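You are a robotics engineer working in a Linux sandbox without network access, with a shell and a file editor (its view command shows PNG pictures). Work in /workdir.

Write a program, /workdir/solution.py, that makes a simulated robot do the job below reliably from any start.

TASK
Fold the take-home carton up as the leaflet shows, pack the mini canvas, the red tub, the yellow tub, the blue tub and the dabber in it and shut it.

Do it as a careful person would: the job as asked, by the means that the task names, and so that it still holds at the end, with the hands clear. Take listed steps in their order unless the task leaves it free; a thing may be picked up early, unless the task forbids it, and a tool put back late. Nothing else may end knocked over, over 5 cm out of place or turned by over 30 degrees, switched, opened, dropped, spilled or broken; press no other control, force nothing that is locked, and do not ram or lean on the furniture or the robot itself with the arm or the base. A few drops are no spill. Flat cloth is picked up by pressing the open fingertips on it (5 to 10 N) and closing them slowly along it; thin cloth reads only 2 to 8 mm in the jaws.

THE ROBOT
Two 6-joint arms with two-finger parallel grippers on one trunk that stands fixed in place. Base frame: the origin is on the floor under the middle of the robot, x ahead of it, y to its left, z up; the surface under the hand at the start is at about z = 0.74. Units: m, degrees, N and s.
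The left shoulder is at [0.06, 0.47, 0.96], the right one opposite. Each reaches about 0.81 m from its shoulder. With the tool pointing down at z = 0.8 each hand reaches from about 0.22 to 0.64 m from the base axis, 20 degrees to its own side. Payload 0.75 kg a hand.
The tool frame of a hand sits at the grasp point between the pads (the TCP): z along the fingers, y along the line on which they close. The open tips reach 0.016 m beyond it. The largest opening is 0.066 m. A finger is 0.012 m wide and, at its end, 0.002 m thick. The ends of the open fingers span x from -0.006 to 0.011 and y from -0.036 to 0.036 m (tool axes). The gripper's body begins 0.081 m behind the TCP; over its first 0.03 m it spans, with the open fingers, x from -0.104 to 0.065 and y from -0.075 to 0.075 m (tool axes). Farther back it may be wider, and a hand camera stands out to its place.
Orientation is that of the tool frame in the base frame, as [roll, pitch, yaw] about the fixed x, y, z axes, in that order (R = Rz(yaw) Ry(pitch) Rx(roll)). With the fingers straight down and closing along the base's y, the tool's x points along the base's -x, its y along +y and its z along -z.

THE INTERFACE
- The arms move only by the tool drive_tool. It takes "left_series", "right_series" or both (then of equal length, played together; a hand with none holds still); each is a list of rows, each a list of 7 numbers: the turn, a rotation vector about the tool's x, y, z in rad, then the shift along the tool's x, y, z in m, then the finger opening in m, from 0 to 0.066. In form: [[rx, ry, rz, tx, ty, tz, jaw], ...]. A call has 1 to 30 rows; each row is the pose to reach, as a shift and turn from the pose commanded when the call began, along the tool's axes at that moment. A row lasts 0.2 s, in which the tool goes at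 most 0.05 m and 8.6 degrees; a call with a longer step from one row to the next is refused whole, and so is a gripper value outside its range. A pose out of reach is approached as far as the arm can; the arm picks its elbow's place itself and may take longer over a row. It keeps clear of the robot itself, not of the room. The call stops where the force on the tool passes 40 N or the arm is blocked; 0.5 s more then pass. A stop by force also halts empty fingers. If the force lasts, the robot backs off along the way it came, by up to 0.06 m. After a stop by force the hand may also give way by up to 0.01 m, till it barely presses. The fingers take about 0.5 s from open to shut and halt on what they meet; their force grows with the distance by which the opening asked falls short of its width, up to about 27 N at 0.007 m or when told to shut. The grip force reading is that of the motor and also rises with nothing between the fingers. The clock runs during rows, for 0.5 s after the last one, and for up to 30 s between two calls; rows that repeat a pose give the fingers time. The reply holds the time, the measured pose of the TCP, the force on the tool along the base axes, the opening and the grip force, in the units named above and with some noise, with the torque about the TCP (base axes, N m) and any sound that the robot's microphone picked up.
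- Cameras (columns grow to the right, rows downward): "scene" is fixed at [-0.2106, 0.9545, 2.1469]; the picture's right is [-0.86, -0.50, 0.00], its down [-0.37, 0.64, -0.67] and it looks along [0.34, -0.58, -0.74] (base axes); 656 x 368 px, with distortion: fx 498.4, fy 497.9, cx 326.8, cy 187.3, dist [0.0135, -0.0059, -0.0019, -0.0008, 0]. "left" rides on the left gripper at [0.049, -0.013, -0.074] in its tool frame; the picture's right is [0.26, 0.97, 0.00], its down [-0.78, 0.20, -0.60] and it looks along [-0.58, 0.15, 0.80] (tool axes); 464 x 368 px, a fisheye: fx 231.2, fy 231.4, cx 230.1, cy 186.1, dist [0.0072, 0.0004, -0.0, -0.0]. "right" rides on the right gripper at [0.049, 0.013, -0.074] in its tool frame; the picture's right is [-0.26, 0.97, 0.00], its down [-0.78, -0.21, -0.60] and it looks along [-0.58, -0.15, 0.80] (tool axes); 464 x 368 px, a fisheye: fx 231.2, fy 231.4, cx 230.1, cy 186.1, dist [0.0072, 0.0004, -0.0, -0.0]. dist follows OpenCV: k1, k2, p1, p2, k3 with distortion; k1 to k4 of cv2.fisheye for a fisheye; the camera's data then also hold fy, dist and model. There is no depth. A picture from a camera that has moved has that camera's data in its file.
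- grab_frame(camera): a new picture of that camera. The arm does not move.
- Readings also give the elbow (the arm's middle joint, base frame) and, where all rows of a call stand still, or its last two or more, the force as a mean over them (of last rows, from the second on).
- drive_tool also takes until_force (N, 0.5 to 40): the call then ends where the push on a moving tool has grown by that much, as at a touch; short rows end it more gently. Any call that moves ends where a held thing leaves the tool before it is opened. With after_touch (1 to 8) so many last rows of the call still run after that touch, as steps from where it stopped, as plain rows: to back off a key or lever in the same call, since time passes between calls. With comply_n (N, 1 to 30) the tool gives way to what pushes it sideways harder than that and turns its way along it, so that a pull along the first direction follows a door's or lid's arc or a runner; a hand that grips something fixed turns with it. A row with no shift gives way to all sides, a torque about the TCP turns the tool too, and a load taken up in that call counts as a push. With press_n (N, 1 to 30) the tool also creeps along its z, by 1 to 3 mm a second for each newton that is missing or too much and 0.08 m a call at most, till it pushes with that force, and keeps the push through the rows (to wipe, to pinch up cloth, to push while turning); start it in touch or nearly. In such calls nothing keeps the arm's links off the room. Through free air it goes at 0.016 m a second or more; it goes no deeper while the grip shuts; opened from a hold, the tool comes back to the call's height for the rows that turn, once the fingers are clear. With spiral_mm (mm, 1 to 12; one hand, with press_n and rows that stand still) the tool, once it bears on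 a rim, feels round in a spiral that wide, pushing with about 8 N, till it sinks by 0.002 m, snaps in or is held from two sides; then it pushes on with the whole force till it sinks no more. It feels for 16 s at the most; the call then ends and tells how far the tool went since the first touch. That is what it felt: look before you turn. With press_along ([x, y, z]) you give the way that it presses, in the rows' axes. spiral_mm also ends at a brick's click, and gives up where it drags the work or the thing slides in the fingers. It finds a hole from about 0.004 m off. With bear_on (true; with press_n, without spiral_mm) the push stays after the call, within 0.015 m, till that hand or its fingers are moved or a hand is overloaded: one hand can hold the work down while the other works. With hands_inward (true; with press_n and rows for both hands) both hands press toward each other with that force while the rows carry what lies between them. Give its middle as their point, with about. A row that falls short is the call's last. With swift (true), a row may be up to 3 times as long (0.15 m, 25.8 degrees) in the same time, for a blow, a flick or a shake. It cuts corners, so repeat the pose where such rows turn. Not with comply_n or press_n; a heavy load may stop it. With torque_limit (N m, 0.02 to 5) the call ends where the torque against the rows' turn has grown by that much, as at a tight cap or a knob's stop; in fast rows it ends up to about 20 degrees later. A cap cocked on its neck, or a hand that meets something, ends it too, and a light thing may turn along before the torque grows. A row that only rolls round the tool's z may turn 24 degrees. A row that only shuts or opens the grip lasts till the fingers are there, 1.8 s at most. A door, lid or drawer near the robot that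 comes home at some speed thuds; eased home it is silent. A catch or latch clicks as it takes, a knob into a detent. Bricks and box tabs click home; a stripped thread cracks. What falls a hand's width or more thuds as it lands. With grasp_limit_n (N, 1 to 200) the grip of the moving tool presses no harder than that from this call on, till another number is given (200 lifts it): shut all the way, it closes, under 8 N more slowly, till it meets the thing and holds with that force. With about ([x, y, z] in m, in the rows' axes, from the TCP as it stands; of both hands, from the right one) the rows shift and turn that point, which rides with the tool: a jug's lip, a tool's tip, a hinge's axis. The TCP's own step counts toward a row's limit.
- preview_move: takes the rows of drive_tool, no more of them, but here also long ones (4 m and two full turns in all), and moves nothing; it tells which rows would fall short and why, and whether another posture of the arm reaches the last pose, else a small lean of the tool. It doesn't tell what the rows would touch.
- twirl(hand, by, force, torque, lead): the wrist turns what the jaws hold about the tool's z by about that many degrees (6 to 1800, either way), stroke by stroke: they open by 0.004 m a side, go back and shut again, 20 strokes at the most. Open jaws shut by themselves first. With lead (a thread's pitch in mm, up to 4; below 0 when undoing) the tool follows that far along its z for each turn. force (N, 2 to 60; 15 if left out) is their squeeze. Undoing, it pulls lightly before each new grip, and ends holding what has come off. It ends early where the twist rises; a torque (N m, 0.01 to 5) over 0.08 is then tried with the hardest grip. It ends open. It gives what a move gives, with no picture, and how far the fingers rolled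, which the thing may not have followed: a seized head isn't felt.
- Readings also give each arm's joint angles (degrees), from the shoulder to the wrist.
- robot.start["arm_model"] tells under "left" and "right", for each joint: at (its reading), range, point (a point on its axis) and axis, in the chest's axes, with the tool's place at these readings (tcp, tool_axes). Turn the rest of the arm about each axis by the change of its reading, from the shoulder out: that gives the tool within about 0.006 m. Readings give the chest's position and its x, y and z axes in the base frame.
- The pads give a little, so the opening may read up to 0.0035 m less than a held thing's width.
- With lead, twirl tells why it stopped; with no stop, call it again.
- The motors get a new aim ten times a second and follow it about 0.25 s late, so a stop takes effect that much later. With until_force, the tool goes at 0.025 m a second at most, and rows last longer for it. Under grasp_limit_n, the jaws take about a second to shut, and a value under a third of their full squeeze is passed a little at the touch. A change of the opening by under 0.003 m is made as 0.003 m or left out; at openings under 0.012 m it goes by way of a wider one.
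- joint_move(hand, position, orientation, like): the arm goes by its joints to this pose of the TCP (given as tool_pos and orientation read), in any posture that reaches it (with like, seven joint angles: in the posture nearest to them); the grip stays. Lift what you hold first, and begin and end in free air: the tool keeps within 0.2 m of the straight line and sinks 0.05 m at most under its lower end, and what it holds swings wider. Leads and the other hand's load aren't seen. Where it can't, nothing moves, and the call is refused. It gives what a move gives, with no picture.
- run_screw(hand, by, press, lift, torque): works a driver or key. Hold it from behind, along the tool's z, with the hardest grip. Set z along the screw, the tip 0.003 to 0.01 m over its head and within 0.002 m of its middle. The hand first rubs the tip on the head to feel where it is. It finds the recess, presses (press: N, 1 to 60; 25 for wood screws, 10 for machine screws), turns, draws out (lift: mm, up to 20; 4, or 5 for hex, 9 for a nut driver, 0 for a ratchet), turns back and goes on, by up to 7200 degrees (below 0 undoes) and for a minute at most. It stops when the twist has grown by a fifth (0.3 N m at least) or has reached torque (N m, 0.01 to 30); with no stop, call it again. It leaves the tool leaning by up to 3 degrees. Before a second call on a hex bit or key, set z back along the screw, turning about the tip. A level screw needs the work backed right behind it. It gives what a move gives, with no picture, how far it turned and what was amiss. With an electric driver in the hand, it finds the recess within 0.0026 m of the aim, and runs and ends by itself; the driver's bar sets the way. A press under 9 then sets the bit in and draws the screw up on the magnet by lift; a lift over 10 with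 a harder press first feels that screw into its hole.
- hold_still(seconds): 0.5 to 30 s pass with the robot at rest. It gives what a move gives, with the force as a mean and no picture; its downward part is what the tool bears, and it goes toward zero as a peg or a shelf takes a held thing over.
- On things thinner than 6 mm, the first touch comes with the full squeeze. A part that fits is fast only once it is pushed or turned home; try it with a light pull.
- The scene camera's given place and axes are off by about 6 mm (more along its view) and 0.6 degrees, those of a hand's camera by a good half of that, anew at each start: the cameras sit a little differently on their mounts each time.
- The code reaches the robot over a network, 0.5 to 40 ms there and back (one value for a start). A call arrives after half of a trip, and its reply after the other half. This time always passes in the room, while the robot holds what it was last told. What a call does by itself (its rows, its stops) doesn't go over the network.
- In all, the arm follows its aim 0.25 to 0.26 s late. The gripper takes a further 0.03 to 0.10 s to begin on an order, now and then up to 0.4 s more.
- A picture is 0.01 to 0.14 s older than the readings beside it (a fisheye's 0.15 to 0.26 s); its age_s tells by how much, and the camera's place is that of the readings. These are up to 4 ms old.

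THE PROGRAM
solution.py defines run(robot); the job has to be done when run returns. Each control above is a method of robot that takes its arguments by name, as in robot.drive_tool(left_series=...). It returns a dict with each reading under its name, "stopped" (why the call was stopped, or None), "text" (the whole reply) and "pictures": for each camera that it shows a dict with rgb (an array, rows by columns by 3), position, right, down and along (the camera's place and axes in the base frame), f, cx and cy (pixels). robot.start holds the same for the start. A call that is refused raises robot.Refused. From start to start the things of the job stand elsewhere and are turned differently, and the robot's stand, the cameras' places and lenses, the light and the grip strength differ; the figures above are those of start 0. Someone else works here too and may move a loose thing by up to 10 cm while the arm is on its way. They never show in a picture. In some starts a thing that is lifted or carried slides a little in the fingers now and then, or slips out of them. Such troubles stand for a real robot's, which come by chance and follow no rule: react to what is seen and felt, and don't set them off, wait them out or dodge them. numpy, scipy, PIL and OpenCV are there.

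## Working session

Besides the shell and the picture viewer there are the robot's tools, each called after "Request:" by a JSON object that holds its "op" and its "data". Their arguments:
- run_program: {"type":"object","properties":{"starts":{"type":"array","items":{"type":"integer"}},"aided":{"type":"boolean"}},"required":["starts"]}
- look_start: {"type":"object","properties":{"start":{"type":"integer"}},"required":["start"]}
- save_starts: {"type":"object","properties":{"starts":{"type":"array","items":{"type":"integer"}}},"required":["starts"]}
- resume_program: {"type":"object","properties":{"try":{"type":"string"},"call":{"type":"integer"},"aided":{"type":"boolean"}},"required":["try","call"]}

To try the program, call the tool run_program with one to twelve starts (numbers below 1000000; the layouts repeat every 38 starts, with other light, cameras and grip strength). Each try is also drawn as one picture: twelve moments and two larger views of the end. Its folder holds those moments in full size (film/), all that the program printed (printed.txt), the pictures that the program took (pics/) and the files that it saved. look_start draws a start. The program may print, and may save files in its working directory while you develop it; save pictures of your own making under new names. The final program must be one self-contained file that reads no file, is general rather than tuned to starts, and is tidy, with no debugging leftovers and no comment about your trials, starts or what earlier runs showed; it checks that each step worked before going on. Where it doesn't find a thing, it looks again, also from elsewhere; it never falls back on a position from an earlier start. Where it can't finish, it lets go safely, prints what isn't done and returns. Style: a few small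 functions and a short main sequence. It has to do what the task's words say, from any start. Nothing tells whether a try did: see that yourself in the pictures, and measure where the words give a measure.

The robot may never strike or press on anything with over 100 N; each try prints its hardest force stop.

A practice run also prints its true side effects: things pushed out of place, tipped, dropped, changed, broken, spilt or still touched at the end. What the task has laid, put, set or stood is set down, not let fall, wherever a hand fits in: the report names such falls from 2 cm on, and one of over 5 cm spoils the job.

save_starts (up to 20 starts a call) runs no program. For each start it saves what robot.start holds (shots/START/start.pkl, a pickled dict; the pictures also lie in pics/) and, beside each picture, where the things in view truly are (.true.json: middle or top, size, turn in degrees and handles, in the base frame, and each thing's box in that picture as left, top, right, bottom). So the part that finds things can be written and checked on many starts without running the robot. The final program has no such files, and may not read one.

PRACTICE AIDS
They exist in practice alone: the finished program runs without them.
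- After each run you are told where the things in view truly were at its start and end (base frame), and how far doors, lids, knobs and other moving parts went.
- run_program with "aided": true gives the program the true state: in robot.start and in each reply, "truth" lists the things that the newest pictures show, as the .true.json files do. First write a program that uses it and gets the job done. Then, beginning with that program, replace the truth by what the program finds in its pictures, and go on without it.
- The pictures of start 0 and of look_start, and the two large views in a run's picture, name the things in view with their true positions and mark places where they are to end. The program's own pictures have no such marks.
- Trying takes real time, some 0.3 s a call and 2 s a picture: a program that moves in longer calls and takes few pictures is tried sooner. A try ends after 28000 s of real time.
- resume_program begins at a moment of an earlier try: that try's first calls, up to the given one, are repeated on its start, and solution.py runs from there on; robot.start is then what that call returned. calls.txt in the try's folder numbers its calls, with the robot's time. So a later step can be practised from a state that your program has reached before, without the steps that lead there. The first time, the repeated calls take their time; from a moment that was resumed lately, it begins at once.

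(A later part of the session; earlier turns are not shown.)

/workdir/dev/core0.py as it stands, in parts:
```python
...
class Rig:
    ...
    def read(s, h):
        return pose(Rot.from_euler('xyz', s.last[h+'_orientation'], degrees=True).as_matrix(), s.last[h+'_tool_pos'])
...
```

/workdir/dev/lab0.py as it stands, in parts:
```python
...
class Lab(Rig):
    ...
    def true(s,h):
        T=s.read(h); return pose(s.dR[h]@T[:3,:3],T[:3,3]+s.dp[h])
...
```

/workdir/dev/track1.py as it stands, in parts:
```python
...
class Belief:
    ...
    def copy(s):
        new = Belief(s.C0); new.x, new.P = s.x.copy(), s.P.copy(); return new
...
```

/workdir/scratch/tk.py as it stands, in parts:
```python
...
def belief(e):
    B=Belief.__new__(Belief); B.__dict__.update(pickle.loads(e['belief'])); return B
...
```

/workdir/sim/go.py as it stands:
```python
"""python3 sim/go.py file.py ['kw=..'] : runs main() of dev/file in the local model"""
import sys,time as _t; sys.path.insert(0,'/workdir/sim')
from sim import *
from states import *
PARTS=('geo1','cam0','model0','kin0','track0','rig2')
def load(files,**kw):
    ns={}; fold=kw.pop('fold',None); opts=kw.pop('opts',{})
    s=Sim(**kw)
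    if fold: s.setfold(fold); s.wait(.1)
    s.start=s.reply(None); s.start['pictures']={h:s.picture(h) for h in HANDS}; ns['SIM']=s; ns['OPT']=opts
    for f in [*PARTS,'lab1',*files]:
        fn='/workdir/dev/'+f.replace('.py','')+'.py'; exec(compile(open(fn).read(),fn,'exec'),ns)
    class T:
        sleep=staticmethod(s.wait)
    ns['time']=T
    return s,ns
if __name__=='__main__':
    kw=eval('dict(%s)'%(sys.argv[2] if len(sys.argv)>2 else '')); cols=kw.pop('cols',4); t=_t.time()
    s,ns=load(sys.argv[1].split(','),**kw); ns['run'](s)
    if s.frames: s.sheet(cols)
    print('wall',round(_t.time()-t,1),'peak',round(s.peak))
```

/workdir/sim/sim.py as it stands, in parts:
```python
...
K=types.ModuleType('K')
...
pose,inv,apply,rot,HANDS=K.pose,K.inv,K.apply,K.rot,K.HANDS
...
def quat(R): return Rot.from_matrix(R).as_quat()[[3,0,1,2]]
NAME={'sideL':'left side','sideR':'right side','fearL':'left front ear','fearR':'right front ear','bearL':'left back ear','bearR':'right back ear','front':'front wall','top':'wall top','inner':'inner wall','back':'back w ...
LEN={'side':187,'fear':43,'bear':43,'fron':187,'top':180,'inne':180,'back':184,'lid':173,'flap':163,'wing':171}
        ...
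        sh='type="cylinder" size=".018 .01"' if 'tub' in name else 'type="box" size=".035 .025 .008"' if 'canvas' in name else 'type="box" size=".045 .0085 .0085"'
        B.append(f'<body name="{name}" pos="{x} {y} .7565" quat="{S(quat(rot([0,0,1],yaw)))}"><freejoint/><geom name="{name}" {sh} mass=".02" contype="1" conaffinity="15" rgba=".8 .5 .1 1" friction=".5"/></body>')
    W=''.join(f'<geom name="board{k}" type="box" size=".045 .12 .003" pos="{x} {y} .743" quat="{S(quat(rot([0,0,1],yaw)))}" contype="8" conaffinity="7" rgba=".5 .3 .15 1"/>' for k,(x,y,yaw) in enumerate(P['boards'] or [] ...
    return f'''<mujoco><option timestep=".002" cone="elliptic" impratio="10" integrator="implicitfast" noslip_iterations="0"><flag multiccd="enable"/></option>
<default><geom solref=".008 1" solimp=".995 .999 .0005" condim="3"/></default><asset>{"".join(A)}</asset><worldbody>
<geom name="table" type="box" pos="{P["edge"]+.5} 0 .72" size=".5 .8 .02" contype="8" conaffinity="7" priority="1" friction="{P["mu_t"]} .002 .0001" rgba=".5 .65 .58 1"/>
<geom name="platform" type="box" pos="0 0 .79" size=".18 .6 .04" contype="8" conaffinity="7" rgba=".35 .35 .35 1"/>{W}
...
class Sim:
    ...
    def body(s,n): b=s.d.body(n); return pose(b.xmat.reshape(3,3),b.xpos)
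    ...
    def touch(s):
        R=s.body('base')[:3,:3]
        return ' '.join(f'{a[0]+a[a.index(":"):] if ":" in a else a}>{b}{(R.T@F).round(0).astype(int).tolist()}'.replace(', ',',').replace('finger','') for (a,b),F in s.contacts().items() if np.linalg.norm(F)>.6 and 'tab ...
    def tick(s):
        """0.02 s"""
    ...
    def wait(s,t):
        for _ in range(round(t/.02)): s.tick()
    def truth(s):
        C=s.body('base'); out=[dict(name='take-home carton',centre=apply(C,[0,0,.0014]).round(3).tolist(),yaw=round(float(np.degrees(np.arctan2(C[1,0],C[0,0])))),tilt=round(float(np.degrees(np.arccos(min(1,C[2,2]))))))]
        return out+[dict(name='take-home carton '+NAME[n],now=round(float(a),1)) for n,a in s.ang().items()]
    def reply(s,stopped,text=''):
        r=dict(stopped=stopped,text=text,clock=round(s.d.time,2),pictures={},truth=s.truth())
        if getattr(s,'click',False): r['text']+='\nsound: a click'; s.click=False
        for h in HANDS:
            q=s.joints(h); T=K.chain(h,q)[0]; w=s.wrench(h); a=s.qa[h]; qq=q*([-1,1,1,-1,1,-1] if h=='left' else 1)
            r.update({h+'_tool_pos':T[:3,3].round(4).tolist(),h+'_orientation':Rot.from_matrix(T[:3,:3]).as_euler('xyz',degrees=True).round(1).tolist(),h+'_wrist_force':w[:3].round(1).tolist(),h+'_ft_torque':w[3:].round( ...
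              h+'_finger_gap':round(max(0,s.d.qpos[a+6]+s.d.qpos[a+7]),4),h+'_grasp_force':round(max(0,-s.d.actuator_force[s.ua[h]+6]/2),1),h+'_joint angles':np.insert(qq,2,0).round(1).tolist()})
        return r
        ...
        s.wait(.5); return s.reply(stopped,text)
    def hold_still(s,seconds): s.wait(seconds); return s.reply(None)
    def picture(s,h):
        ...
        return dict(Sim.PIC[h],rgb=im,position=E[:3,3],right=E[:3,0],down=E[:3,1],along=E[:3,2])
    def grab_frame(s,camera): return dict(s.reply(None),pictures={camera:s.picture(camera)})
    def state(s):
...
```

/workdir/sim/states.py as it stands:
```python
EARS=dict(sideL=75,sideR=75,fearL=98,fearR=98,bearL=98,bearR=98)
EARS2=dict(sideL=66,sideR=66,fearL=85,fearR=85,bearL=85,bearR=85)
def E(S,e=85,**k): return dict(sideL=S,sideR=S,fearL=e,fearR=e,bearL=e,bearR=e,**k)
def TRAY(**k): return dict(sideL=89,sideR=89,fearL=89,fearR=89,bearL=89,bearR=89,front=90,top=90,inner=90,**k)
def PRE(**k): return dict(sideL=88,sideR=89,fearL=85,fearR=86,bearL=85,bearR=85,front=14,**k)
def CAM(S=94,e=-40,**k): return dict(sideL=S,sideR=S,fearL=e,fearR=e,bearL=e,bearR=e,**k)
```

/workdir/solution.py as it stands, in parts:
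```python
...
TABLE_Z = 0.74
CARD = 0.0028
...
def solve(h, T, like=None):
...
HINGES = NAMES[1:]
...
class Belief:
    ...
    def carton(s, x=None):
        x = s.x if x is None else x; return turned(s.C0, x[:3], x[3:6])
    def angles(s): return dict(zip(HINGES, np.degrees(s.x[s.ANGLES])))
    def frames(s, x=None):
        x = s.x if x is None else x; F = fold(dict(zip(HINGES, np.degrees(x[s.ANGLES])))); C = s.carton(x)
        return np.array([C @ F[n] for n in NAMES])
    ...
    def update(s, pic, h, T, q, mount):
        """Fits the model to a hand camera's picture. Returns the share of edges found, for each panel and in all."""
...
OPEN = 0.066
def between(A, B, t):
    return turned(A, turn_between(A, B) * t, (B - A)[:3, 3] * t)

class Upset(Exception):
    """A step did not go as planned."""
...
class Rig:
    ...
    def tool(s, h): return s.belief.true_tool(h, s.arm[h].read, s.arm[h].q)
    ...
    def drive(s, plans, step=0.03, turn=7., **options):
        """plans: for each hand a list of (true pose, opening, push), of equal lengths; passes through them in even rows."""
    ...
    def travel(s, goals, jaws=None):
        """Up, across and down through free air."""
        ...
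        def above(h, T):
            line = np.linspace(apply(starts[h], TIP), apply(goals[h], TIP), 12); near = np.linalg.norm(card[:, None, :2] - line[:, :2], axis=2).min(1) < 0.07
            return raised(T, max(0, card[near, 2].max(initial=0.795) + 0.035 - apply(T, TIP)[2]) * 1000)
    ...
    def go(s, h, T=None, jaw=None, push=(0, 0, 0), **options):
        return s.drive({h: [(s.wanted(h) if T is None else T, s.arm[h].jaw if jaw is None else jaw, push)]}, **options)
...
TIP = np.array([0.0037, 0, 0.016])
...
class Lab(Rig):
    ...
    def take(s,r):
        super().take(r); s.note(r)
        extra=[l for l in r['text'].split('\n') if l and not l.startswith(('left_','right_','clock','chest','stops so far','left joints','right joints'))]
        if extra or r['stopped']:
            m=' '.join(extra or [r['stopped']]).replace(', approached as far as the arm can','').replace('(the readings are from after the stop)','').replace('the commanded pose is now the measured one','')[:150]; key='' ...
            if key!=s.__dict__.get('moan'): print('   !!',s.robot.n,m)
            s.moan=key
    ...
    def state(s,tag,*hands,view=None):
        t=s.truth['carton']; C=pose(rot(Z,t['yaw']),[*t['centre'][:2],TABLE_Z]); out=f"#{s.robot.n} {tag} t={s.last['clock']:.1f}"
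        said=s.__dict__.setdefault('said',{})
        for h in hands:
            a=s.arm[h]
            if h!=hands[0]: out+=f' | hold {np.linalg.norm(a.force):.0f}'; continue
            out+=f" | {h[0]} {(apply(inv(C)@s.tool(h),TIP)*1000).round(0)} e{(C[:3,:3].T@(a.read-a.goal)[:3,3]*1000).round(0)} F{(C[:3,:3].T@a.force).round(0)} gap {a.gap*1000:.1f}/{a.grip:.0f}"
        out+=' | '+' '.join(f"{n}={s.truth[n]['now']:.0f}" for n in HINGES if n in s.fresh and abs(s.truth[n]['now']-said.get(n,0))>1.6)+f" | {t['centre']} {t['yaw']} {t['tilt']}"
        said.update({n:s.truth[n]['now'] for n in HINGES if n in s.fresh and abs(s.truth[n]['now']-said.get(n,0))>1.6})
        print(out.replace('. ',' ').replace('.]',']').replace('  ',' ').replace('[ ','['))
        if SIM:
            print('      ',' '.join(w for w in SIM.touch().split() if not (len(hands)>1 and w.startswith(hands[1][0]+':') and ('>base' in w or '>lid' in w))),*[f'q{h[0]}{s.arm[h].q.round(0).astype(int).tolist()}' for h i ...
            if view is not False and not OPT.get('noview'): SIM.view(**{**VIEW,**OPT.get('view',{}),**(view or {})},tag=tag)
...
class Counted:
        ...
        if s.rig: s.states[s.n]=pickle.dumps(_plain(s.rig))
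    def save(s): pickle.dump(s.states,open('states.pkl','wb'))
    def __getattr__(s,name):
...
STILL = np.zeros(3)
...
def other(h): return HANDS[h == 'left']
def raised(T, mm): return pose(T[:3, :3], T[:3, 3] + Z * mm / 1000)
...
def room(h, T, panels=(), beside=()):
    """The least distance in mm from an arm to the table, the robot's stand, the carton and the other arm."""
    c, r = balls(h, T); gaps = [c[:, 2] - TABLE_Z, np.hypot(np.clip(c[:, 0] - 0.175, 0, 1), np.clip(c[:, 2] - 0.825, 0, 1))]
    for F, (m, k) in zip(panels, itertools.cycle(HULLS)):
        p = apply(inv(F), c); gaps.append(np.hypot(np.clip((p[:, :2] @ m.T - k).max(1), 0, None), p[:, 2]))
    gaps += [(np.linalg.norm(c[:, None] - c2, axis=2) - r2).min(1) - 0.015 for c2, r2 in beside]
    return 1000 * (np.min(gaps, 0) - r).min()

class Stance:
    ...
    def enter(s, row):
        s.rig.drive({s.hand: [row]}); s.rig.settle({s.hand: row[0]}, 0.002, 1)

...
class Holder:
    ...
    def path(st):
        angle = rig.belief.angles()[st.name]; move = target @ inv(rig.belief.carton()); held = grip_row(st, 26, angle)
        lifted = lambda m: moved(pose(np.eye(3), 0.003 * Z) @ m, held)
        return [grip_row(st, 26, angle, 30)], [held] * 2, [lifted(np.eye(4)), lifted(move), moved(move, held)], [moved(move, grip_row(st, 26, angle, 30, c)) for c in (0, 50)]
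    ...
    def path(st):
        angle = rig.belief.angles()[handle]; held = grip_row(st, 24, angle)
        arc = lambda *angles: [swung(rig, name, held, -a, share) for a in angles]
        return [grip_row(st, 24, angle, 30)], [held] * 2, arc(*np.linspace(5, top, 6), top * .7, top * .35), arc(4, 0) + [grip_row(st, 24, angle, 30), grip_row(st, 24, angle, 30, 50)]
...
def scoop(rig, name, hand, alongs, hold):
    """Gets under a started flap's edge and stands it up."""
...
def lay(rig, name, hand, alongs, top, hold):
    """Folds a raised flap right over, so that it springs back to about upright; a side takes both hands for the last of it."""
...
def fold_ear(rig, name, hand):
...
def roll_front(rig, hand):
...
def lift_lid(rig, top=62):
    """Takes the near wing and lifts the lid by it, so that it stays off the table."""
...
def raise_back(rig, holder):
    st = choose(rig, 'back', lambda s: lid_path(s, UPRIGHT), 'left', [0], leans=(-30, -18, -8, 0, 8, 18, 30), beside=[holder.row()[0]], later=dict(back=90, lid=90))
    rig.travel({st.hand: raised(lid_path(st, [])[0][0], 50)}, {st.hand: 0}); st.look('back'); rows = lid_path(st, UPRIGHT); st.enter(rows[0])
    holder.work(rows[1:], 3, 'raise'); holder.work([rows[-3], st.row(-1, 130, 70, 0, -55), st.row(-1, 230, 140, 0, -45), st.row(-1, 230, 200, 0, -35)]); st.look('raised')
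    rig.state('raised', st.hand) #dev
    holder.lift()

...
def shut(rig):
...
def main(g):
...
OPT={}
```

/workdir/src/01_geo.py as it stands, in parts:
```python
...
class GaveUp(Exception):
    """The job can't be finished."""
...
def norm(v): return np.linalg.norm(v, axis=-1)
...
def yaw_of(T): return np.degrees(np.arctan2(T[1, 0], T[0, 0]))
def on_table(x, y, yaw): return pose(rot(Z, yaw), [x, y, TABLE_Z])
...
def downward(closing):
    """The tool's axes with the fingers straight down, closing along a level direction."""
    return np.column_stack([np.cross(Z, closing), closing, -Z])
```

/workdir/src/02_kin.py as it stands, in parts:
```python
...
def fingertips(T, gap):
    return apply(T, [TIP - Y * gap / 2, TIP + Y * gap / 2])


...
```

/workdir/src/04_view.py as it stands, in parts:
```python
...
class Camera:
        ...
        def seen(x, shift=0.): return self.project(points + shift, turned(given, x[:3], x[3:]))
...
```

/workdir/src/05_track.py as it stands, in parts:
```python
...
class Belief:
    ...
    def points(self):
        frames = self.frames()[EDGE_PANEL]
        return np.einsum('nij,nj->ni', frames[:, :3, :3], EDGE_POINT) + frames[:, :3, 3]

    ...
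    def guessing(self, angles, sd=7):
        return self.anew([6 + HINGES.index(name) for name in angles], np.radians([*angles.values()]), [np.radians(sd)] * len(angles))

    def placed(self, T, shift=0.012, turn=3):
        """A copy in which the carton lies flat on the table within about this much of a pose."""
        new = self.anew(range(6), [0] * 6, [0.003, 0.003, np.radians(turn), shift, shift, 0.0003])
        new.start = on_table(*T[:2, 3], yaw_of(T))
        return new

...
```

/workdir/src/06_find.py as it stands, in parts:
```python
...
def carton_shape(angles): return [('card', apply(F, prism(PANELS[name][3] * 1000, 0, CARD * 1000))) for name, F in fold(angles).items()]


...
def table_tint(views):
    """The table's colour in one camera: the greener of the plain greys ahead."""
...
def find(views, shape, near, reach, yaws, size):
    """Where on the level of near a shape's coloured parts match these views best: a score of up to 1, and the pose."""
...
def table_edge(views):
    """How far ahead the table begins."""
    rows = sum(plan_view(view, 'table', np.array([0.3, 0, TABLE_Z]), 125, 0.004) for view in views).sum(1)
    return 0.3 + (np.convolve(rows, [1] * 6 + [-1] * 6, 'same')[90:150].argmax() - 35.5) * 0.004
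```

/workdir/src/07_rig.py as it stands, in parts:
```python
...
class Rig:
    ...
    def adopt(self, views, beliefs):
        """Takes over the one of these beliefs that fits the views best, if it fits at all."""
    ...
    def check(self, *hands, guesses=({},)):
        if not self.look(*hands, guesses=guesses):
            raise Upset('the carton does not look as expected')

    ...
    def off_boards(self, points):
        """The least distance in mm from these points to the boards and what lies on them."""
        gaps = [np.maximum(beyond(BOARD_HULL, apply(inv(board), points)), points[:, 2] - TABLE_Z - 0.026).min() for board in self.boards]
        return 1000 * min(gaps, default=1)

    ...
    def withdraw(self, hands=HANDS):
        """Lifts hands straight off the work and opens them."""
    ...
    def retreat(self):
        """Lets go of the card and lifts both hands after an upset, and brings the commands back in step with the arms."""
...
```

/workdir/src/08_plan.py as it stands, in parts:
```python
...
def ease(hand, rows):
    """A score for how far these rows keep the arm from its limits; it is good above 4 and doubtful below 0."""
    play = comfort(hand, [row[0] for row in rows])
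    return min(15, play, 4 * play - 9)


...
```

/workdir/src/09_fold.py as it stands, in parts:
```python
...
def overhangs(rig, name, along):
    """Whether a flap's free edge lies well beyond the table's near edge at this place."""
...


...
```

```bash
cd /workdir; cat > src/10_pack.py <<'E'
# ---------------------------------------------------------------- Packing

# Each thing's place in the carton (x, y, turn), and its width between the jaws, which close along its y.
PLACES = {'mini canvas': (-30, -38, 0, 50), 'red tub': (-10, 13, 90, 36), 'yellow tub': (-42, 53, 90, 36),
          'blue tub': (22, 53, 90, 36), 'dabber': (48, -25, 90, 17)}
STATIONS = [(0.32, 0.40, 0.98), (0.28, 0.2, 1.02), (0.42, 0.32, 0.97), (0.36, 0.12, 1.04)]
Load = collections.namedtuple('Load', 'name lean taken_at')


def views_from(rig, station):
    x, y, z = station
    rig.travel({hand: pose(downward(Y), [x, 0, z] + y * OUTWARD[hand]) for hand in HANDS})
    return rig.views(HANDS)


def in_carton(rig, T):
    return abs(apply(inv(rig.belief.carton()), T[:3, 3])[:2]).max() < 0.078


def sighted(rig, name, view, near, reach, size):
    """How well a thing shows near a place, and its pose on whatever it lies on."""
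    view.eye = rig.belief.eye(view)
    score, T = find([view], SHAPES[name], near, reach, [0] if 'tub' in name else range(0, 360, 6), size)
    on_board = rig.off_boards(np.array([[*T[:2, 3], 0]])) < 5
    T[2, 3] = TABLE_Z + (CARD if in_carton(rig, T) else 0.006 * on_board)
    print(f' sighted {name} {score:.2f}', T[:3, 3].round(4), round(yaw_of(T)), rig.really(name, view)) #dev
    return score, T


def search(rig, name):
    """Looks over the whole table, from one station after another, till a thing is found."""
    yield GOOD
    for station in STATIONS:
        views = views_from(rig, station)
        rig.adopt(views, [rig.belief])
        score, T = max((sighted(rig, name, view, [0.48, 0, 0.746] + side * OUTWARD[view.hand], 0.26, 0.0025)
                        for view in views for side in (0.41, 0.1)[:1 + (station[1] < 0.35)]), key=lambda found: found[0])
        if score > 0.28:
            rig.things[name] = T
            return


def follow(rig, name, hand, reach, size):
    """Looks for a thing where it was last seen, and forgets that place if it has gone."""
    score, T = sighted(rig, name, rig.views([hand])[0], rig.things.pop(name)[:3, 3], reach, size)
    if score > 0.28:
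        rig.things[name] = T
    return name in rig.things


def grasp_at(rig, hand, T, lean, turns=(0, 180), clear_of=()):
    """The best of the tool's poses round a thing that lies at T, after its score."""
    R, panels, options = rot(Y, lean) @ downward(Y), rig.belief.frames(), []
    for turn in turns:
        G = T @ pose(rot(Z, turn), STILL) @ pose(R, 0.0115 * Z - R @ [0.003, 0, 0.007])
        apart = min((1000 * norm((fingertips(G, OPEN) - thing[:3, 3])[:, :2]).min() - 28 for thing in clear_of), default=99)
        score = min(ease(hand, [(G,), (raised(G, 65),)]), rig.room(hand, G, panels) / 2, apart / 2)
        options.append((score - abs(solve(hand, G)[5] - rig.arm[hand].q[5]) / 60, G))
    return max(options, key=lambda option: option[0])


def taking(rig, hand, name, lean):
    others = [T for thing, T in rig.things.items() if thing != name]
    return grasp_at(rig, hand, rig.things[name], lean, range(0, 360, 20 if 'tub' in name else 180), others)


def putting(rig, hand, name, lean):
    x, y, turn, _ = PLACES[name]
    return grasp_at(rig, hand, rig.belief.carton() @ pose(rot(Z, turn), [x / 1000, y / 1000, CARD]), lean)


def check_grip(arm):
    if not 0.011 < arm.gap < PLACES[arm.load.name][3] / 1000 + 0.005:
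        arm.load = None
        raise Upset('nothing is in the jaws')


def pick(rig, name):
    """Homes in on a thing by the hand's camera and lifts it, leaning as the hand will have to in the carton."""
    options = [(putting(rig, hand, name, lean)[0] - abs(lean) / 10, hand, lean) for hand in HANDS for lean in (0, -15, 15, -27, 27)]
    score, hand, lean = max((min(score, taking(rig, hand, name, lean)[0] + 4), hand, lean) for score, hand, lean in options)
    yield score
    arm, jaw = rig.arm[hand], min(OPEN, PLACES[name][3] / 1000 + 0.024)
    print(f' pick {name} {hand} lean {lean} take {taking(rig, hand, name, lean)[0]:.1f} put {putting(rig, hand, name, lean)[0]:.1f}') #dev
    for height, reach, size, leeway in ((120, 0.13, 0.002, 0.04), (45, 0.04, 0.001, 0.02)):
        was = rig.things[name]
        rig.travel({hand: rig.above(taking(rig, hand, name, lean)[1], height)})
        if not follow(rig, name, hand, reach, size) or norm((rig.things[name] - was)[:3, 3]) > leeway:
            return
    G = raised(taking(rig, hand, name, lean)[1], -1.5 * min(3, rig.tried['missed']))
    rig.enter({hand: (raised(G, 24), jaw, STILL)})
    rig.drive({hand: [(G, jaw, STILL)]}, 0.012)
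    rig.tried['missed'] += 1
    del rig.things[name]
    arm.load = Load(name, lean, G)
    rig.drive({hand: [(G, 0, STILL)] * 2}, grasp_limit_n=14)
    rig.state('grip', hand) #dev
    check_grip(arm)
    rig.drive({hand: [(raised(G, mm), 0, STILL) for mm in (8, 50)]})
    check_grip(arm)


def set_down(rig, hand, G):
    """Lowers what a hand holds till it stands, lets go of it and lifts the hand."""
    arm = rig.arm[hand]
    rig.enter({hand: (raised(G, 26), 0, STILL)})
    rig.drive({hand: [(raised(G, 4), 0, STILL), (raised(G, -1), 0, -1.5 * Z)]}, 0.012)
    rig.state('down', hand) #dev
    check_grip(arm)
    jaw, arm.load = arm.gap + 0.012, None
    rig.drive({hand: [(raised(G, -1), jaw, -1.5 * Z)] * 2})
    rig.drive({hand: [(raised(G, 10), jaw, STILL), (raised(G, 55), jaw, STILL), (raised(G, 75), OPEN, STILL)]})


def place(rig, hand):
    arm = rig.arm[hand]
    name, lean, _ = arm.load
    yield GOOD
    rig.travel({hand: rig.above(putting(rig, hand, name, lean)[1], 65)})
    check_grip(arm)
    rig.check(other(hand), hand)
    G = putting(rig, hand, name, lean)[1]
    set_down(rig, hand, G)
    rig.things[name] = on_table(*apply(G, TIP)[:2], 0)
    follow(rig, name, hand, 0.04, 0.0015)


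def pack(rig, name):
    """The next action toward having a thing in the carton."""
    for hand, arm in rig.arm.items():
        if arm.load:
            return place(rig, hand)
    return pick(rig, name) if name in rig.things else search(rig, name)


E
cat > src/11_job.py <<'E'
# ---------------------------------------------------------------- The job

GOOD, MOVE_COST, HOPELESS = 4, 2.5, -14

# For each flap: the hand that folds it, places along its crease for that hand and for the other, and how far inside the other holds.
FLAPS = dict(sideR=('right', [-60, -40], [40, 20, 60, 0], 91), sideL=('right', [-40, -60, -20], [40, 20, 60, 0], 91),
             wingL=('left', [255, 270, 235], [180, 200, 160], 100), wingR=('left', [255, 270, 235], [180, 200, 160], 100),
             flap=('left', [0, -30, 30], [0, -20, 20], 145))
# How each crease is started, since no finger gets under card that lies quite flat.
STARTS = dict(sideR=(tip_up, 'sideL', 'right', [-30, -50, -10], ('sideR', [75, 55], -16)),
              sideL=(rock, 'sideR', 'right', [-55, -35], ('sideL', [75, 55], -16)),
              wingL=(tip_up, 'wingR', 'left', [270, 250, 290], ('wingL', [185, 200], -14)),
              wingR=(rock, 'wingL', 'left', [275, 255], ('wingR', [185, 200], -14)),
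              flap=(rock, 'wingL', 'right', [210, 230], ('flap', [0, 20, -20], -18), 35, 0),
              front=(rock, 'sideL', 'left', [45, 20], ('front', [0, 20, -20], -22), 38, 0.4))


def start_crease(rig, name):
    action, *how = STARTS[name]
    return action(rig, name, *how)


def stand(rig, name):
    """The next action toward standing a flap up."""
    hand, alongs, holds, inside = FLAPS[name]
    angle, scoops_ahead = rig.angle(name), rig.tried['scoop'] - rig.tried['tip_up'] - rig.tried['rock']
    if angle > 38:
        return lay(rig, name, hand, alongs, (name, holds, inside))
    flat = scoops_ahead > 0 if angle < 15 and abs(scoops_ahead) > 1 else angle < 2.5 and not overhangs(rig, name, alongs[0])
    return start_crease(rig, name) if flat else scoop(rig, name, hand, alongs, (name, holds, inside + 12))


def turn_in(rig, name):
    return fold_ear(rig, name, 'right' if name.startswith('fear') else 'left')


def make_front(rig, name):
    return start_crease(rig, name) if rig.angle(name) < 5 and rig.tried['rock'] < 2 + rig.tried['roll_front'] else roll_front(rig)


def make_back(rig, name):
    return lift_lid(rig) if rig.angle(name, 'lid') < 5 and rig.tried['lift_lid'] < 2 + rig.tried['raise_back'] else raise_back(rig)


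def rolled(rig, name): return min(268, rig.angle(name, 'top', 'inner')) + min(2, rig.clicks)
def packed(rig, name): return name in rig.things and in_carton(rig, rig.things[name])
def closed(rig, name): return min(rig.angle('back'), rig.angle(name), *(rig.angle(flap) + 15 for flap in ('wingL', 'wingR', 'flap')))


# A step takes actions till its progress reaches aim, or after some repeats least. home is where the carton best lies for it.
Step = collections.namedtuple('Step', 'what name action progress aim least home')
STEPS = [*(Step('the sides', name, stand, Rig.angle, 80, 70, (0.395, -0.075)) for name in ('sideR', 'sideL')),
         *(Step('the ears', name, turn_in, Rig.angle, 65, 55, (0.385, -0.07)) for name in ('fearR', 'fearL')),
         *(Step('the ears', name, turn_in, Rig.angle, 84, 76, (0.385, -0.07)) for name in ('bearR', 'bearL')),
         Step('the front wall', 'front', make_front, rolled, 262, 255, (0.4, -0.08)),
         *(Step('the wings', name, stand, Rig.angle, 76, 70, (0.385, -0.17)) for name in ('wingL', 'wingR')),
         Step('the flap', 'flap', stand, Rig.angle, 38, 38, (0.385, -0.17)),
         *(Step('the back wall', name, turn_in, Rig.angle, 80, 74, (0.385, -0.085)) for name in ('bearR', 'bearL')),
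         Step('the back wall', 'back', make_back, Rig.angle, 28, 18, (0.385, -0.085)),
         *(Step('the ' + name, name, pack, packed, 1, 1, (0.385, -0.085)) for name in PLACES),
         Step('the lid', 'lid', lambda rig, name: shut(rig), closed, 84, 84, (0.385, -0.085))]


def survey(rig):
    """Finds the blank, the table's edge and the boards."""
    views = views_from(rig, STATIONS[1]) + views_from(rig, STATIONS[0])
    for hand, camera in rig.camera.items():
        camera.tint = table_tint([view for view in views if view.hand == hand])
    T = find(views[:2], carton_shape({}), np.array([0.43, -0.1, TABLE_Z]), 0.2, range(-48, 49, 4), 0.005)[1]
    rig.belief = rig.belief.placed(T)
    if not rig.adopt(views, [rig.belief]):
        recover(rig)
    rig.near_edge, rig.far_edge = table_edge(views), max(rig.far_edge, rig.belief.points()[:, 0].max() + 0.01)
    for view in views[2:]:
        score, T = find([view], [('board', BOARD)], [0.48, 0, TABLE_Z] + 0.41 * OUTWARD[view.hand], 0.22, range(0, 180, 6), 0.004)
        print(f' board {score:.2f}', T[:2, 3].round(3), round(yaw_of(T)), 'edge', round(rig.near_edge, 3)) #dev
        rig.boards += [T] * int(score > 0.25)


def suspected(rig, T):
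    """The states in which the last action may have left a carton that lies at about T."""
    loose = rig.belief.placed(T, 0.008).guessing(rig.belief.angles(), 2.5).guessing(rig.locked, 1.5)
    return [loose.guessing(outcome) for outcome in rig.outcomes + [{}]]


def recover(rig):
    """Gets both hands clear, and finds the carton again from one station after another."""
    rig.retreat()
    for station in STATIONS[1:] + STATIONS[:1]:
        try:
            views, was = views_from(rig, station), rig.belief.carton()
        except Upset:
            rig.retreat()
            continue
        T = find(views, carton_shape(rig.belief.angles()), was[:3, 3], 0.15, yaw_of(was) + np.arange(-48, 49, 4), 0.005)[1]
        if rig.adopt(views, suspected(rig, was) + suspected(rig, T)):
            return
    raise GaveUp("the carton can't be made out")


def perform(rig, plan):
    """Carries a planned action out and looks at what came of it."""
    rig.doing = plan.__name__
    try:
        next(plan, None)
        rig.withdraw()
        if not rig.adopt(rig.views(HANDS), suspected(rig, rig.belief.carton())):
            raise Upset('the carton does not look as expected')
    except Upset as why:
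        print('UPSET', rig.robot.n, why) #dev
        recover(rig)
    rig.report() #dev
    rig.tried[rig.doing] += 1
    rig.outcomes = []


def rating(rig, plan):
    rig.doing = plan.__name__
    return next(plan)


def move_carton(rig, target):
    return (carry if max(rig.angle('sideL'), rig.angle('sideR')) > 55 else slide)(rig, target)


def better_place(rig, step, score):
    """A free place near the step's home where its next action would go clearly better than here, if there is one."""
    real, here = rig.belief, rig.belief.carton()
    card, home = apply(inv(here), real.points()[::5]), np.array([max(step.home[0], rig.near_edge + 0.09), step.home[1], 0])
    def at(cell): return on_table(*home + np.multiply(cell, [0.02, 0.02, 10]))
    def free(T): return rig.off_boards(apply(T, card)) > 6 and T[0, 3] > rig.near_edge + 0.05 and apply(T, card)[:, 0].max() < rig.far_edge

    cells = [cell for cell in itertools.product(range(-2, 4), range(-5, 6), range(-3, 4)) if free(at(cell)) and free(between(here, at(cell), 0.6))]
    values, best = {}, (0, 0, 0)
    while cells and len(values) < 10 and values.get(best, -np.inf) < GOOD:
        cell = min(cells, key=lambda cell: norm(np.subtract(cell, best)) + 0.3 * norm(cell))
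        cells.remove(cell)
        rig.belief = real.placed(at(cell))
        value, rig.belief = rating(rig, step.action(rig, step.name)), real
        values[cell] = min(value, rating(rig, move_carton(rig, at(cell))) + GOOD) if value > score + MOVE_COST else value
        best = max(values, key=values.get)
    print(f' here {score:.1f};', *(f'{cell} {value:.1f}'.replace(', ', ',') for cell, value in values.items())) #dev
    return at(best) if values.get(best, -np.inf) > score + MOVE_COST else None


def attempt(rig, step):
    """Takes a step's next action, after moving the carton if the arms can't do it well where it lies."""
    for may_move in (True, True, False):
        mark(rig, step) #dev
        plan = step.action(rig, step.name)
        score = rating(rig, plan)
        target = better_place(rig, step, score) if may_move and score < GOOD - MOVE_COST else None
        if target is None:
            break
        move = move_carton(rig, target)
        rating(rig, move)
        print('MOVE', move.__name__, target[:2, 3].round(3), round(yaw_of(target))) #dev
        perform(rig, move)
    if score < HOPELESS:
        raise GaveUp(f'the hands have no way to get at {step.what}')
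    print('ACT', step.name, plan.__name__, round(score, 1)) #dev
    perform(rig, plan)


def work_through(rig, step):
    rig.tried.clear()
    for _ in range(14):
        if step.progress(rig, step.name) >= np.interp(rig.tried[rig.doing], [1, 3], [step.aim, step.least]):
            return
        attempt(rig, step)
    raise GaveUp(f'{step.what} failed time after time')


def stand_back(rig):
    """Puts back whatever is still held, and parks the hands."""
    try:
        for hand, arm in rig.arm.items():
            if arm.load:
                rig.travel({hand: raised(arm.load.taken_at, 50)})
                set_down(rig, hand, arm.load.taken_at)
        rig.withdraw()
        rig.travel({})
    except Upset:
        rig.retreat()


def run(robot):
    rig, to_do = Rig(robot), list(STEPS)
    try:
        survey(rig)
        while to_do:
            work_through(rig, to_do[0])
            if to_do.pop(0).name == 'front':
                rig.locked = TRAY
    except (GaveUp, Upset) as why:
        print(f'Stopped: {why}. Not done:', ', '.join(dict.fromkeys(step.what for step in to_do)))
    stand_back(rig)
E
cat > dev/lab2.py <<'E'


# ================================================================ development harness
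import builtins, pickle, traceback
np.set_printoptions(suppress=True, linewidth=200)
SIM = globals().get('SIM'); OPT = globals().get('OPT', {})
if not SIM:
    _LOG = open('log.txt', 'w')
    def print(*a): builtins.print(*a, file=_LOG); _LOG.flush()
NICE = {'left side':'sideL','right side':'sideR','left front ear':'fearL','right front ear':'fearR','left back ear':'bearL','right back ear':'bearR','front wall':'front','wall top':'top','inner wall':'inner','back wall':'back','lid':'lid','lid flap':'flap','left lid wing':'wingL','right lid wing':'wingR'}
VIEW = dict(az=-100, el=15, width=.45)
def _bel(b): return {k: v for k, v in b.__dict__.items() if k not in ('debug',)}
def _revive(cls, d): o = cls.__new__(cls); o.__dict__.update(d); return o
class Counted:
    def __init__(s, robot, n=0): s._r = robot; s.n = n; s.start = robot.start; s.Refused = robot.Refused; s.rig = None; s.states = {}; s.clock = 0
    def __getattr__(s, name):
        def call(**kw):
            s.n += 1; r = getattr(s._r, name)(**kw); s.clock = r.get('clock', s.clock)
            if s.rig: s.rig.note(r)
            if name == 'grab_frame' and s.rig: s.rig.seen.update(s.rig.fresh)
            return r
        return call
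class Lab(Rig):
    def __init__(s, robot):
        s.truth = {}; s.fresh = set(); s.seen = set(); s.said = {}; s.moan = None; s.step = 0; s.last_fit = ''; super().__init__(robot); s.note(robot.start); robot.rig = s
    def note(s, r):
        if r.get('truth'): s.fresh = set()
        for t in r.get('truth') or []:
            n = t['name'].replace('take-home ', '').replace('carton ', ''); n = NICE.get(n, n); s.truth[n] = t; s.fresh.add(n)
    def take(s, r):
        super().take(r)
        extra = [l for l in r['text'].split('\n') if l and not l.startswith(('left_', 'right_', 'clock', 'chest', 'stops so far', 'left joints', 'right joints'))]
        if extra or r['stopped']:
            m = ' '.join(extra or [r['stopped']]).replace(', approached as far as the arm can', '').replace('(the readings are from after the stop)', '').replace('the commanded pose is now the measured one', '')[:170]; key = ''.join(c for c in m if c.isalpha())
            if key != s.moan: print('   !!', s.robot.n, m)
            s.moan = key
        if SIM and SIM.hits: print('   !! hits', s.robot.n, SIM.hits); SIM.hits = {}
    def views(s, hands):
        s.seen = set(); return super().views(hands)
    def keep(s, views, beliefs, tag):
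        if SIM: return
        pics = [dict(cam=v.hand, jpg=cv2.imencode('.png', v.rgb)[1], read=v.read, q=v.q, gap=s.arm[v.hand].gap, camera=v.camera.__dict__) for v in views]
        pickle.dump(dict(n=s.robot.n, tag=tag, doing=s.doing, pics=pics, beliefs=[_bel(b) for b in beliefs], truth={n: s.truth[n] for n in s.seen}), open('log.pkl', 'ab'))
    def really(s, name, view):
        s.keep([view], [s.belief], name); t = s.truth.get(name) if name in s.seen else None
        return f"true {t['centre']} {t['yaw']}" if t else ''
    def errors(s, b):
        out = {n: b.angles()[n] - s.truth[n]['now'] for n in HINGES if n in s.seen}
        if 'carton' in s.seen:
            t = s.truth['carton']; C = b.carton(); out.update(mm=1000 * norm(C[:2, 3] - t['centre'][:2]), yaw=yaw_of(C) - t['yaw'])
        return out
    def told(s, views, beliefs, best):
        s.keep(views, beliefs, 'look'); e = s.errors(best)
        print(f" see {s.robot.n} {''.join(v.hand[0] for v in views)} {best.share:.2f} {best.fits}", ' '.join(f'{n}{v:+.0f}' for n, v in e.items() if abs(v) > (3.5 if n != 'mm' else 7)))
        if best.share > .5:
            wrong = {n: s.truth[n]['now'] for n in HINGES if abs(e.get(n, 0)) > 20}
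            if wrong or e.get('mm', 0) > 25: print('WRONG', s.robot.n, {n: round(v) for n, v in e.items() if abs(v) > 20})
            if wrong and OPT.get('mend'): best.__dict__.update({k: v for k, v in best.guessing(wrong, 3).__dict__.items() if k in 'xP'})
    def report(s):
        a = s.belief.angles(); C = s.belief.carton(); was = s.__dict__.setdefault('reported', {}); out = []
        for n in HINGES:
            t = s.truth.get(n, {}).get('now', np.nan) if n in s.seen else np.nan
            if abs(a[n] - was.get(n, 0)) > 4 or abs(a[n] - t) > 6: out.append(f'{n}={a[n]:.0f}({t:.0f})'); was[n] = a[n]
        print(f'  -> {s.robot.n} t={s.robot.clock:.0f}', C[:2, 3].round(3), round(yaw_of(C)), *out)
    def state(s, tag, *hands, view=None):
        if not OPT.get('log', 1): return
        C = s.belief.carton(); out = f' #{s.robot.n} {tag}'
        for h in hands:
            a = s.arm[h]
            if h != hands[0]: out += f' | hold {norm(a.force):.0f}'; continue
            out += f" | {h[0]} {(apply(inv(C) @ s.tool(h), TIP) * 1000).round(0)} e{(C[:3, :3].T @ (a.read - a.goal)[:3, 3] * 1000).round(0)} F{(C[:3, :3].T @ a.force).round(0)} gap {a.gap * 1000:.1f}/{a.grip:.0f}"
        new = {n: s.truth[n]['now'] for n in HINGES if n in s.fresh and abs(s.truth[n]['now'] - s.said.get(n, 0)) > 1.6}; s.said.update(new)
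        t = s.truth.get('carton'); out += ' | ' + ' '.join(f'{n}={v:.0f}' for n, v in new.items()) + (f" | {t['centre']} {t['yaw']} {t['tilt']}" if t else '')
        print(out.replace('. ', ' ').replace('.]', ']').replace('  ', ' ').replace('[ ', '['))
        if SIM and OPT.get('touch'): print('      ', SIM.touch())
        if SIM and OPT.get('view'): SIM.view(**{**VIEW, **OPT['view']}, tag=tag)
def mark(g, step):
    if not isinstance(step, str): g.step = STEPS.index(step); step = step.name
    if OPT.get('upto') == step: raise KeyboardInterrupt
    print(f'== mark {g.robot.n} {step}')
    if SIM: return
    d = {k: v for k, v in g.__dict__.items() if k not in ('robot', 'arm', 'belief', 'camera')}
    d.update(arm={h: dict(a.__dict__, load=a.load and tuple(a.load)) for h, a in g.arm.items()}, camera={h: c.__dict__ for h, c in g.camera.items()}, belief=_bel(g.belief))
    g.robot.states[g.robot.n] = pickle.dumps(d); pickle.dump(g.robot.states, open('states.pkl', 'wb'))
def _rig(r):
    st = globals().get('RESUME')
    if not st: return Lab(r)
    d = pickle.loads(st[1]); g = _revive(Lab, d); g.arm = {h: _revive(Arm, dict(a, load=a['load'] and Load(*a['load']))) for h, a in d['arm'].items()}
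    g.camera = {h: _revive(Camera, c) for h, c in d['camera'].items()}; g.belief = _revive(Belief, d['belief']); g.robot = r; r.rig = g; r.n = st[0]
    return g
def run(robot):
    g = _rig(Counted(robot))
    try:
        if 'main' in globals(): main(g)
        else:
            if not globals().get('RESUME'):
                if SIM and OPT.get('first'): g.step = OPT['first']; setup(g)
                else: survey(g)
            for step in STEPS[g.step:]:
                if STEPS.index(step) > 6: g.locked = TRAY
                work_through(g, step); print('DONE', step.name, round(g.robot.clock))
            print('FINISHED')
    except KeyboardInterrupt: mark(g, 'end'); return g
    except (GaveUp, Upset) as why: print('GAVEUP', why)
    except Exception: print('ERROR', traceback.format_exc())
    mark(g, 'end'); stand_back(g)
    if not SIM: g.robot.grab_frame(camera='scene')
    return g
def setup(g):
    t = g.truth['carton']; g.belief = g.belief.placed(on_table(*t['centre'][:2], t['yaw']), .003, 1).guessing({n: g.truth[n]['now'] for n in HINGES}, 2); g.near_edge = SIM.P['edge']
    g.boards = [on_table(x, y, yaw + 90) for x, y, yaw in SIM.P['boards'] or []]
    views = views_from(g, STATIONS[1])
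    for hand, camera in g.camera.items(): camera.tint = table_tint([view for view in views if view.hand == hand])
    g.adopt(views, [g.belief])
E
cat > b.sh <<'E'
#!/bin/bash
# b.sh "OPT dict" [extra dev files]: development build
cd /workdir; O=${1:-"{}"}; shift; { cat src/[01]*.py; echo; echo "OPT = $O"; cat dev/lab2.py; for f in "$@"; do cat dev/$f; done; } > solution.py; python3 -m py_compile solution.py
E
cat > r.sh <<'E'
#!/bin/bash
# r.sh try call "OPT" files...
T=$1; N=$2; shift 2; /workdir/b.sh "$@"
python3 - <<PY
import pickle,glob
S=pickle.load(open(sorted(glob.glob('/workdir/runs/$T*'))[0]+'/states.pkl','rb'))
open('/workdir/solution.py','a').write('\nRESUME=($N,%r)\n'%S[$N])
PY
E
cp sim/go.py sim/go_old.py
python3 - <<'E'
import re
p='/workdir/sim/go.py'; s=open(p).read()
s=s.replace("""    for f in [*PARTS,'lab1',*files]:
        fn='/workdir/dev/'+f.replace('.py','')+'.py'; exec(compile(open(fn).read(),fn,'exec'),ns)""","""    for fn in [*sorted(glob.glob('/workdir/src/[01]*.py')),*('/workdir/dev/'+f.replace('.py','')+'.py' for f in ['lab2',*files] if f!='-')]:
        exec(compile(open(fn).read(),fn,'exec'),ns)""").replace("import sys,time as _t","import sys,glob,time as _t")
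open(p,'w').write(s)
p='/workdir/sim/sim.py'; s=open(p).read()
s=s.replace("'\\nsound: a click'","'\\nheard: click, click'")
s=s.replace("""    def hold_still(s""","""    def joint_move(s,hand,position,orientation,like=None):
        T=pose(Rot.from_euler('xyz',orientation,degrees=True).as_matrix(),position); q=K.solve(hand,T)[0]; q0=s.q[hand].copy(); n=int(abs(q-q0).max())+10
        for t in np.arange(1,n+1)/n: s.q[hand]=q0+(q-q0)*t; s.tick()
        s.cmd[hand]=T; s.wait(.5); return s.reply(None)
    def hold_still(s""")
s=s.replace("""        B.append(f'<body name="{name}" pos="{x} {y} .7565" quat="{S(quat(rot([0,0,1],yaw)))}"><freejoint/><geom name="{name}" {sh} mass=".02" contype="1" conaffinity="15" rgba=".8 .5 .1 1" friction=".5"/></body>')""",
"""        parts={'red tub':[(sh,'.8 .15 .12')],'yellow tub':[(sh,'.9 .8 .1')],'blue tub':[(sh,'.1 .25 .8')],
               'mini canvas':[('type="box" size=".035 .011 .008" pos="0 .014 0"','.6 .8 .95'),('type="box" size=".035 .014 .008" pos="0 -.011 0"','.4 .7 .25')],
               'dabber':[('type="box" size=".035 .0085 .0085" pos="-.01 0 0"','.75 .6 .38'),('type="box" size=".01 .0085 .0085" pos=".035 0 0"','.25 .27 .25')]}[name]
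        B.append(f'<body name="{name}" pos="{x} {y} .7565" quat="{S(quat(rot([0,0,1],yaw)))}"><freejoint/>'+''.join(f'<geom name="{name}{"."*k}" {g} mass=".015" contype="1" conaffinity="15" rgba="{c} 1" friction=".5"/>' for k,(g,c) in enumerate(parts))+'</body>')""")
s=s.replace("""        return out+[dict(name='take-home carton '""","""        out+=[dict(name=n,centre=s.body(n)[:3,3].round(3).tolist(),yaw=round(float(np.degrees(np.arctan2(*s.body(n)[1::-1,0]))))) for n in s.P['items'] or {}]
        return out+[dict(name='take-home carton '""")
s=s.replace('rgba=".5 .3 .15 1"','rgba=".5 .42 .28 1"').replace('rgba=".5 .65 .58 1"','rgba=".55 .62 .58 1"')
open(p,'w').write(s)
E
cat >> sim/states.py <<'E'

import json,glob as _g
EDGES=[.258,.205,.255,.35,.254,.307,.278,.25,.268,.264,.257,.257,.23,.257,.21,.268,.307,.275,.275,.268]
def layout(n):
    import numpy as np
    T={}
    for f in _g.glob(f'/workdir/shots/{n}/pics/*.true.json'): T.update({t['name']:t for t in json.load(open(f))})
    items={k:(*T[k]['centre'][:2],T[k]['yaw']) for k in ('mini canvas','red tub','yellow tub','blue tub','dabber') if k in T}
    c=T['take-home carton']; B=[]
    for names in (('red tub','yellow tub','blue tub'),('mini canvas','dabber')):
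        P=np.array([items[k][:2] for k in names if k in items])
        if len(P)>1:
            d=P[-1]-P[0]
            if len(P)==3: d=max((a-b for a in P for b in P),key=np.linalg.norm)
            B.append((*P.mean(0),np.degrees(np.arctan2(d[1],d[0]))-90))
    return dict(C=(*c['centre'][:2],c['yaw']),items=items,boards=B,edge=EDGES[n])
E
./b.sh; python3 -c "
import sys; sys.path.insert(0,'sim')
from states import *
for n in range(20): L=layout(n); print(n,len(L['items']),len(L['boards']),end=' | ')
"; sed -n 1,60p dev/cam0.py | head -5 >/dev/null; timeout 560 python3 sim/go.py - "**layout(8),off=1,mu_f=.7,mu_c=.45,opts=dict(log=0)" 2>&1 | cut -c1-200 | head -150
```

```text
Traceback (most recent call last):
  File "/workdir/sim/go.py", line 18, in <module>
    kw=eval('dict(%s)'%(sys.argv[2] if len(sys.argv)>2 else '')); cols=kw.pop('cols',4); t=_t.time()
  File "<string>", line 1, in <module>
  File "/workdir/sim/states.py", line 13, in layout
    for f in _g.glob(f'/workdir/shots/{n}/pics/*.true.json'): T.update({t['name']:t for t in json.load(open(f))})
                                                                        ~^^^^^^^^
TypeError: string indices must be integers, not 'str'Traceback (most recent call last):
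  File "<string>", line 4, in <module>
    for n in range(20): L=layout(n); print(n,len(L['items']),len(L['boards']),end=' | ')
                          ~~~~~~^^^
  File "/workdir/sim/states.py", line 13, in layout
    for f in _g.glob(f'/workdir/shots/{n}/pics/*.true.json'): T.update({t['name']:t for t in json.load(open(f))})
                                                                        ~^^^^^^^^
TypeError: string indices must be integers, not 'str'
```

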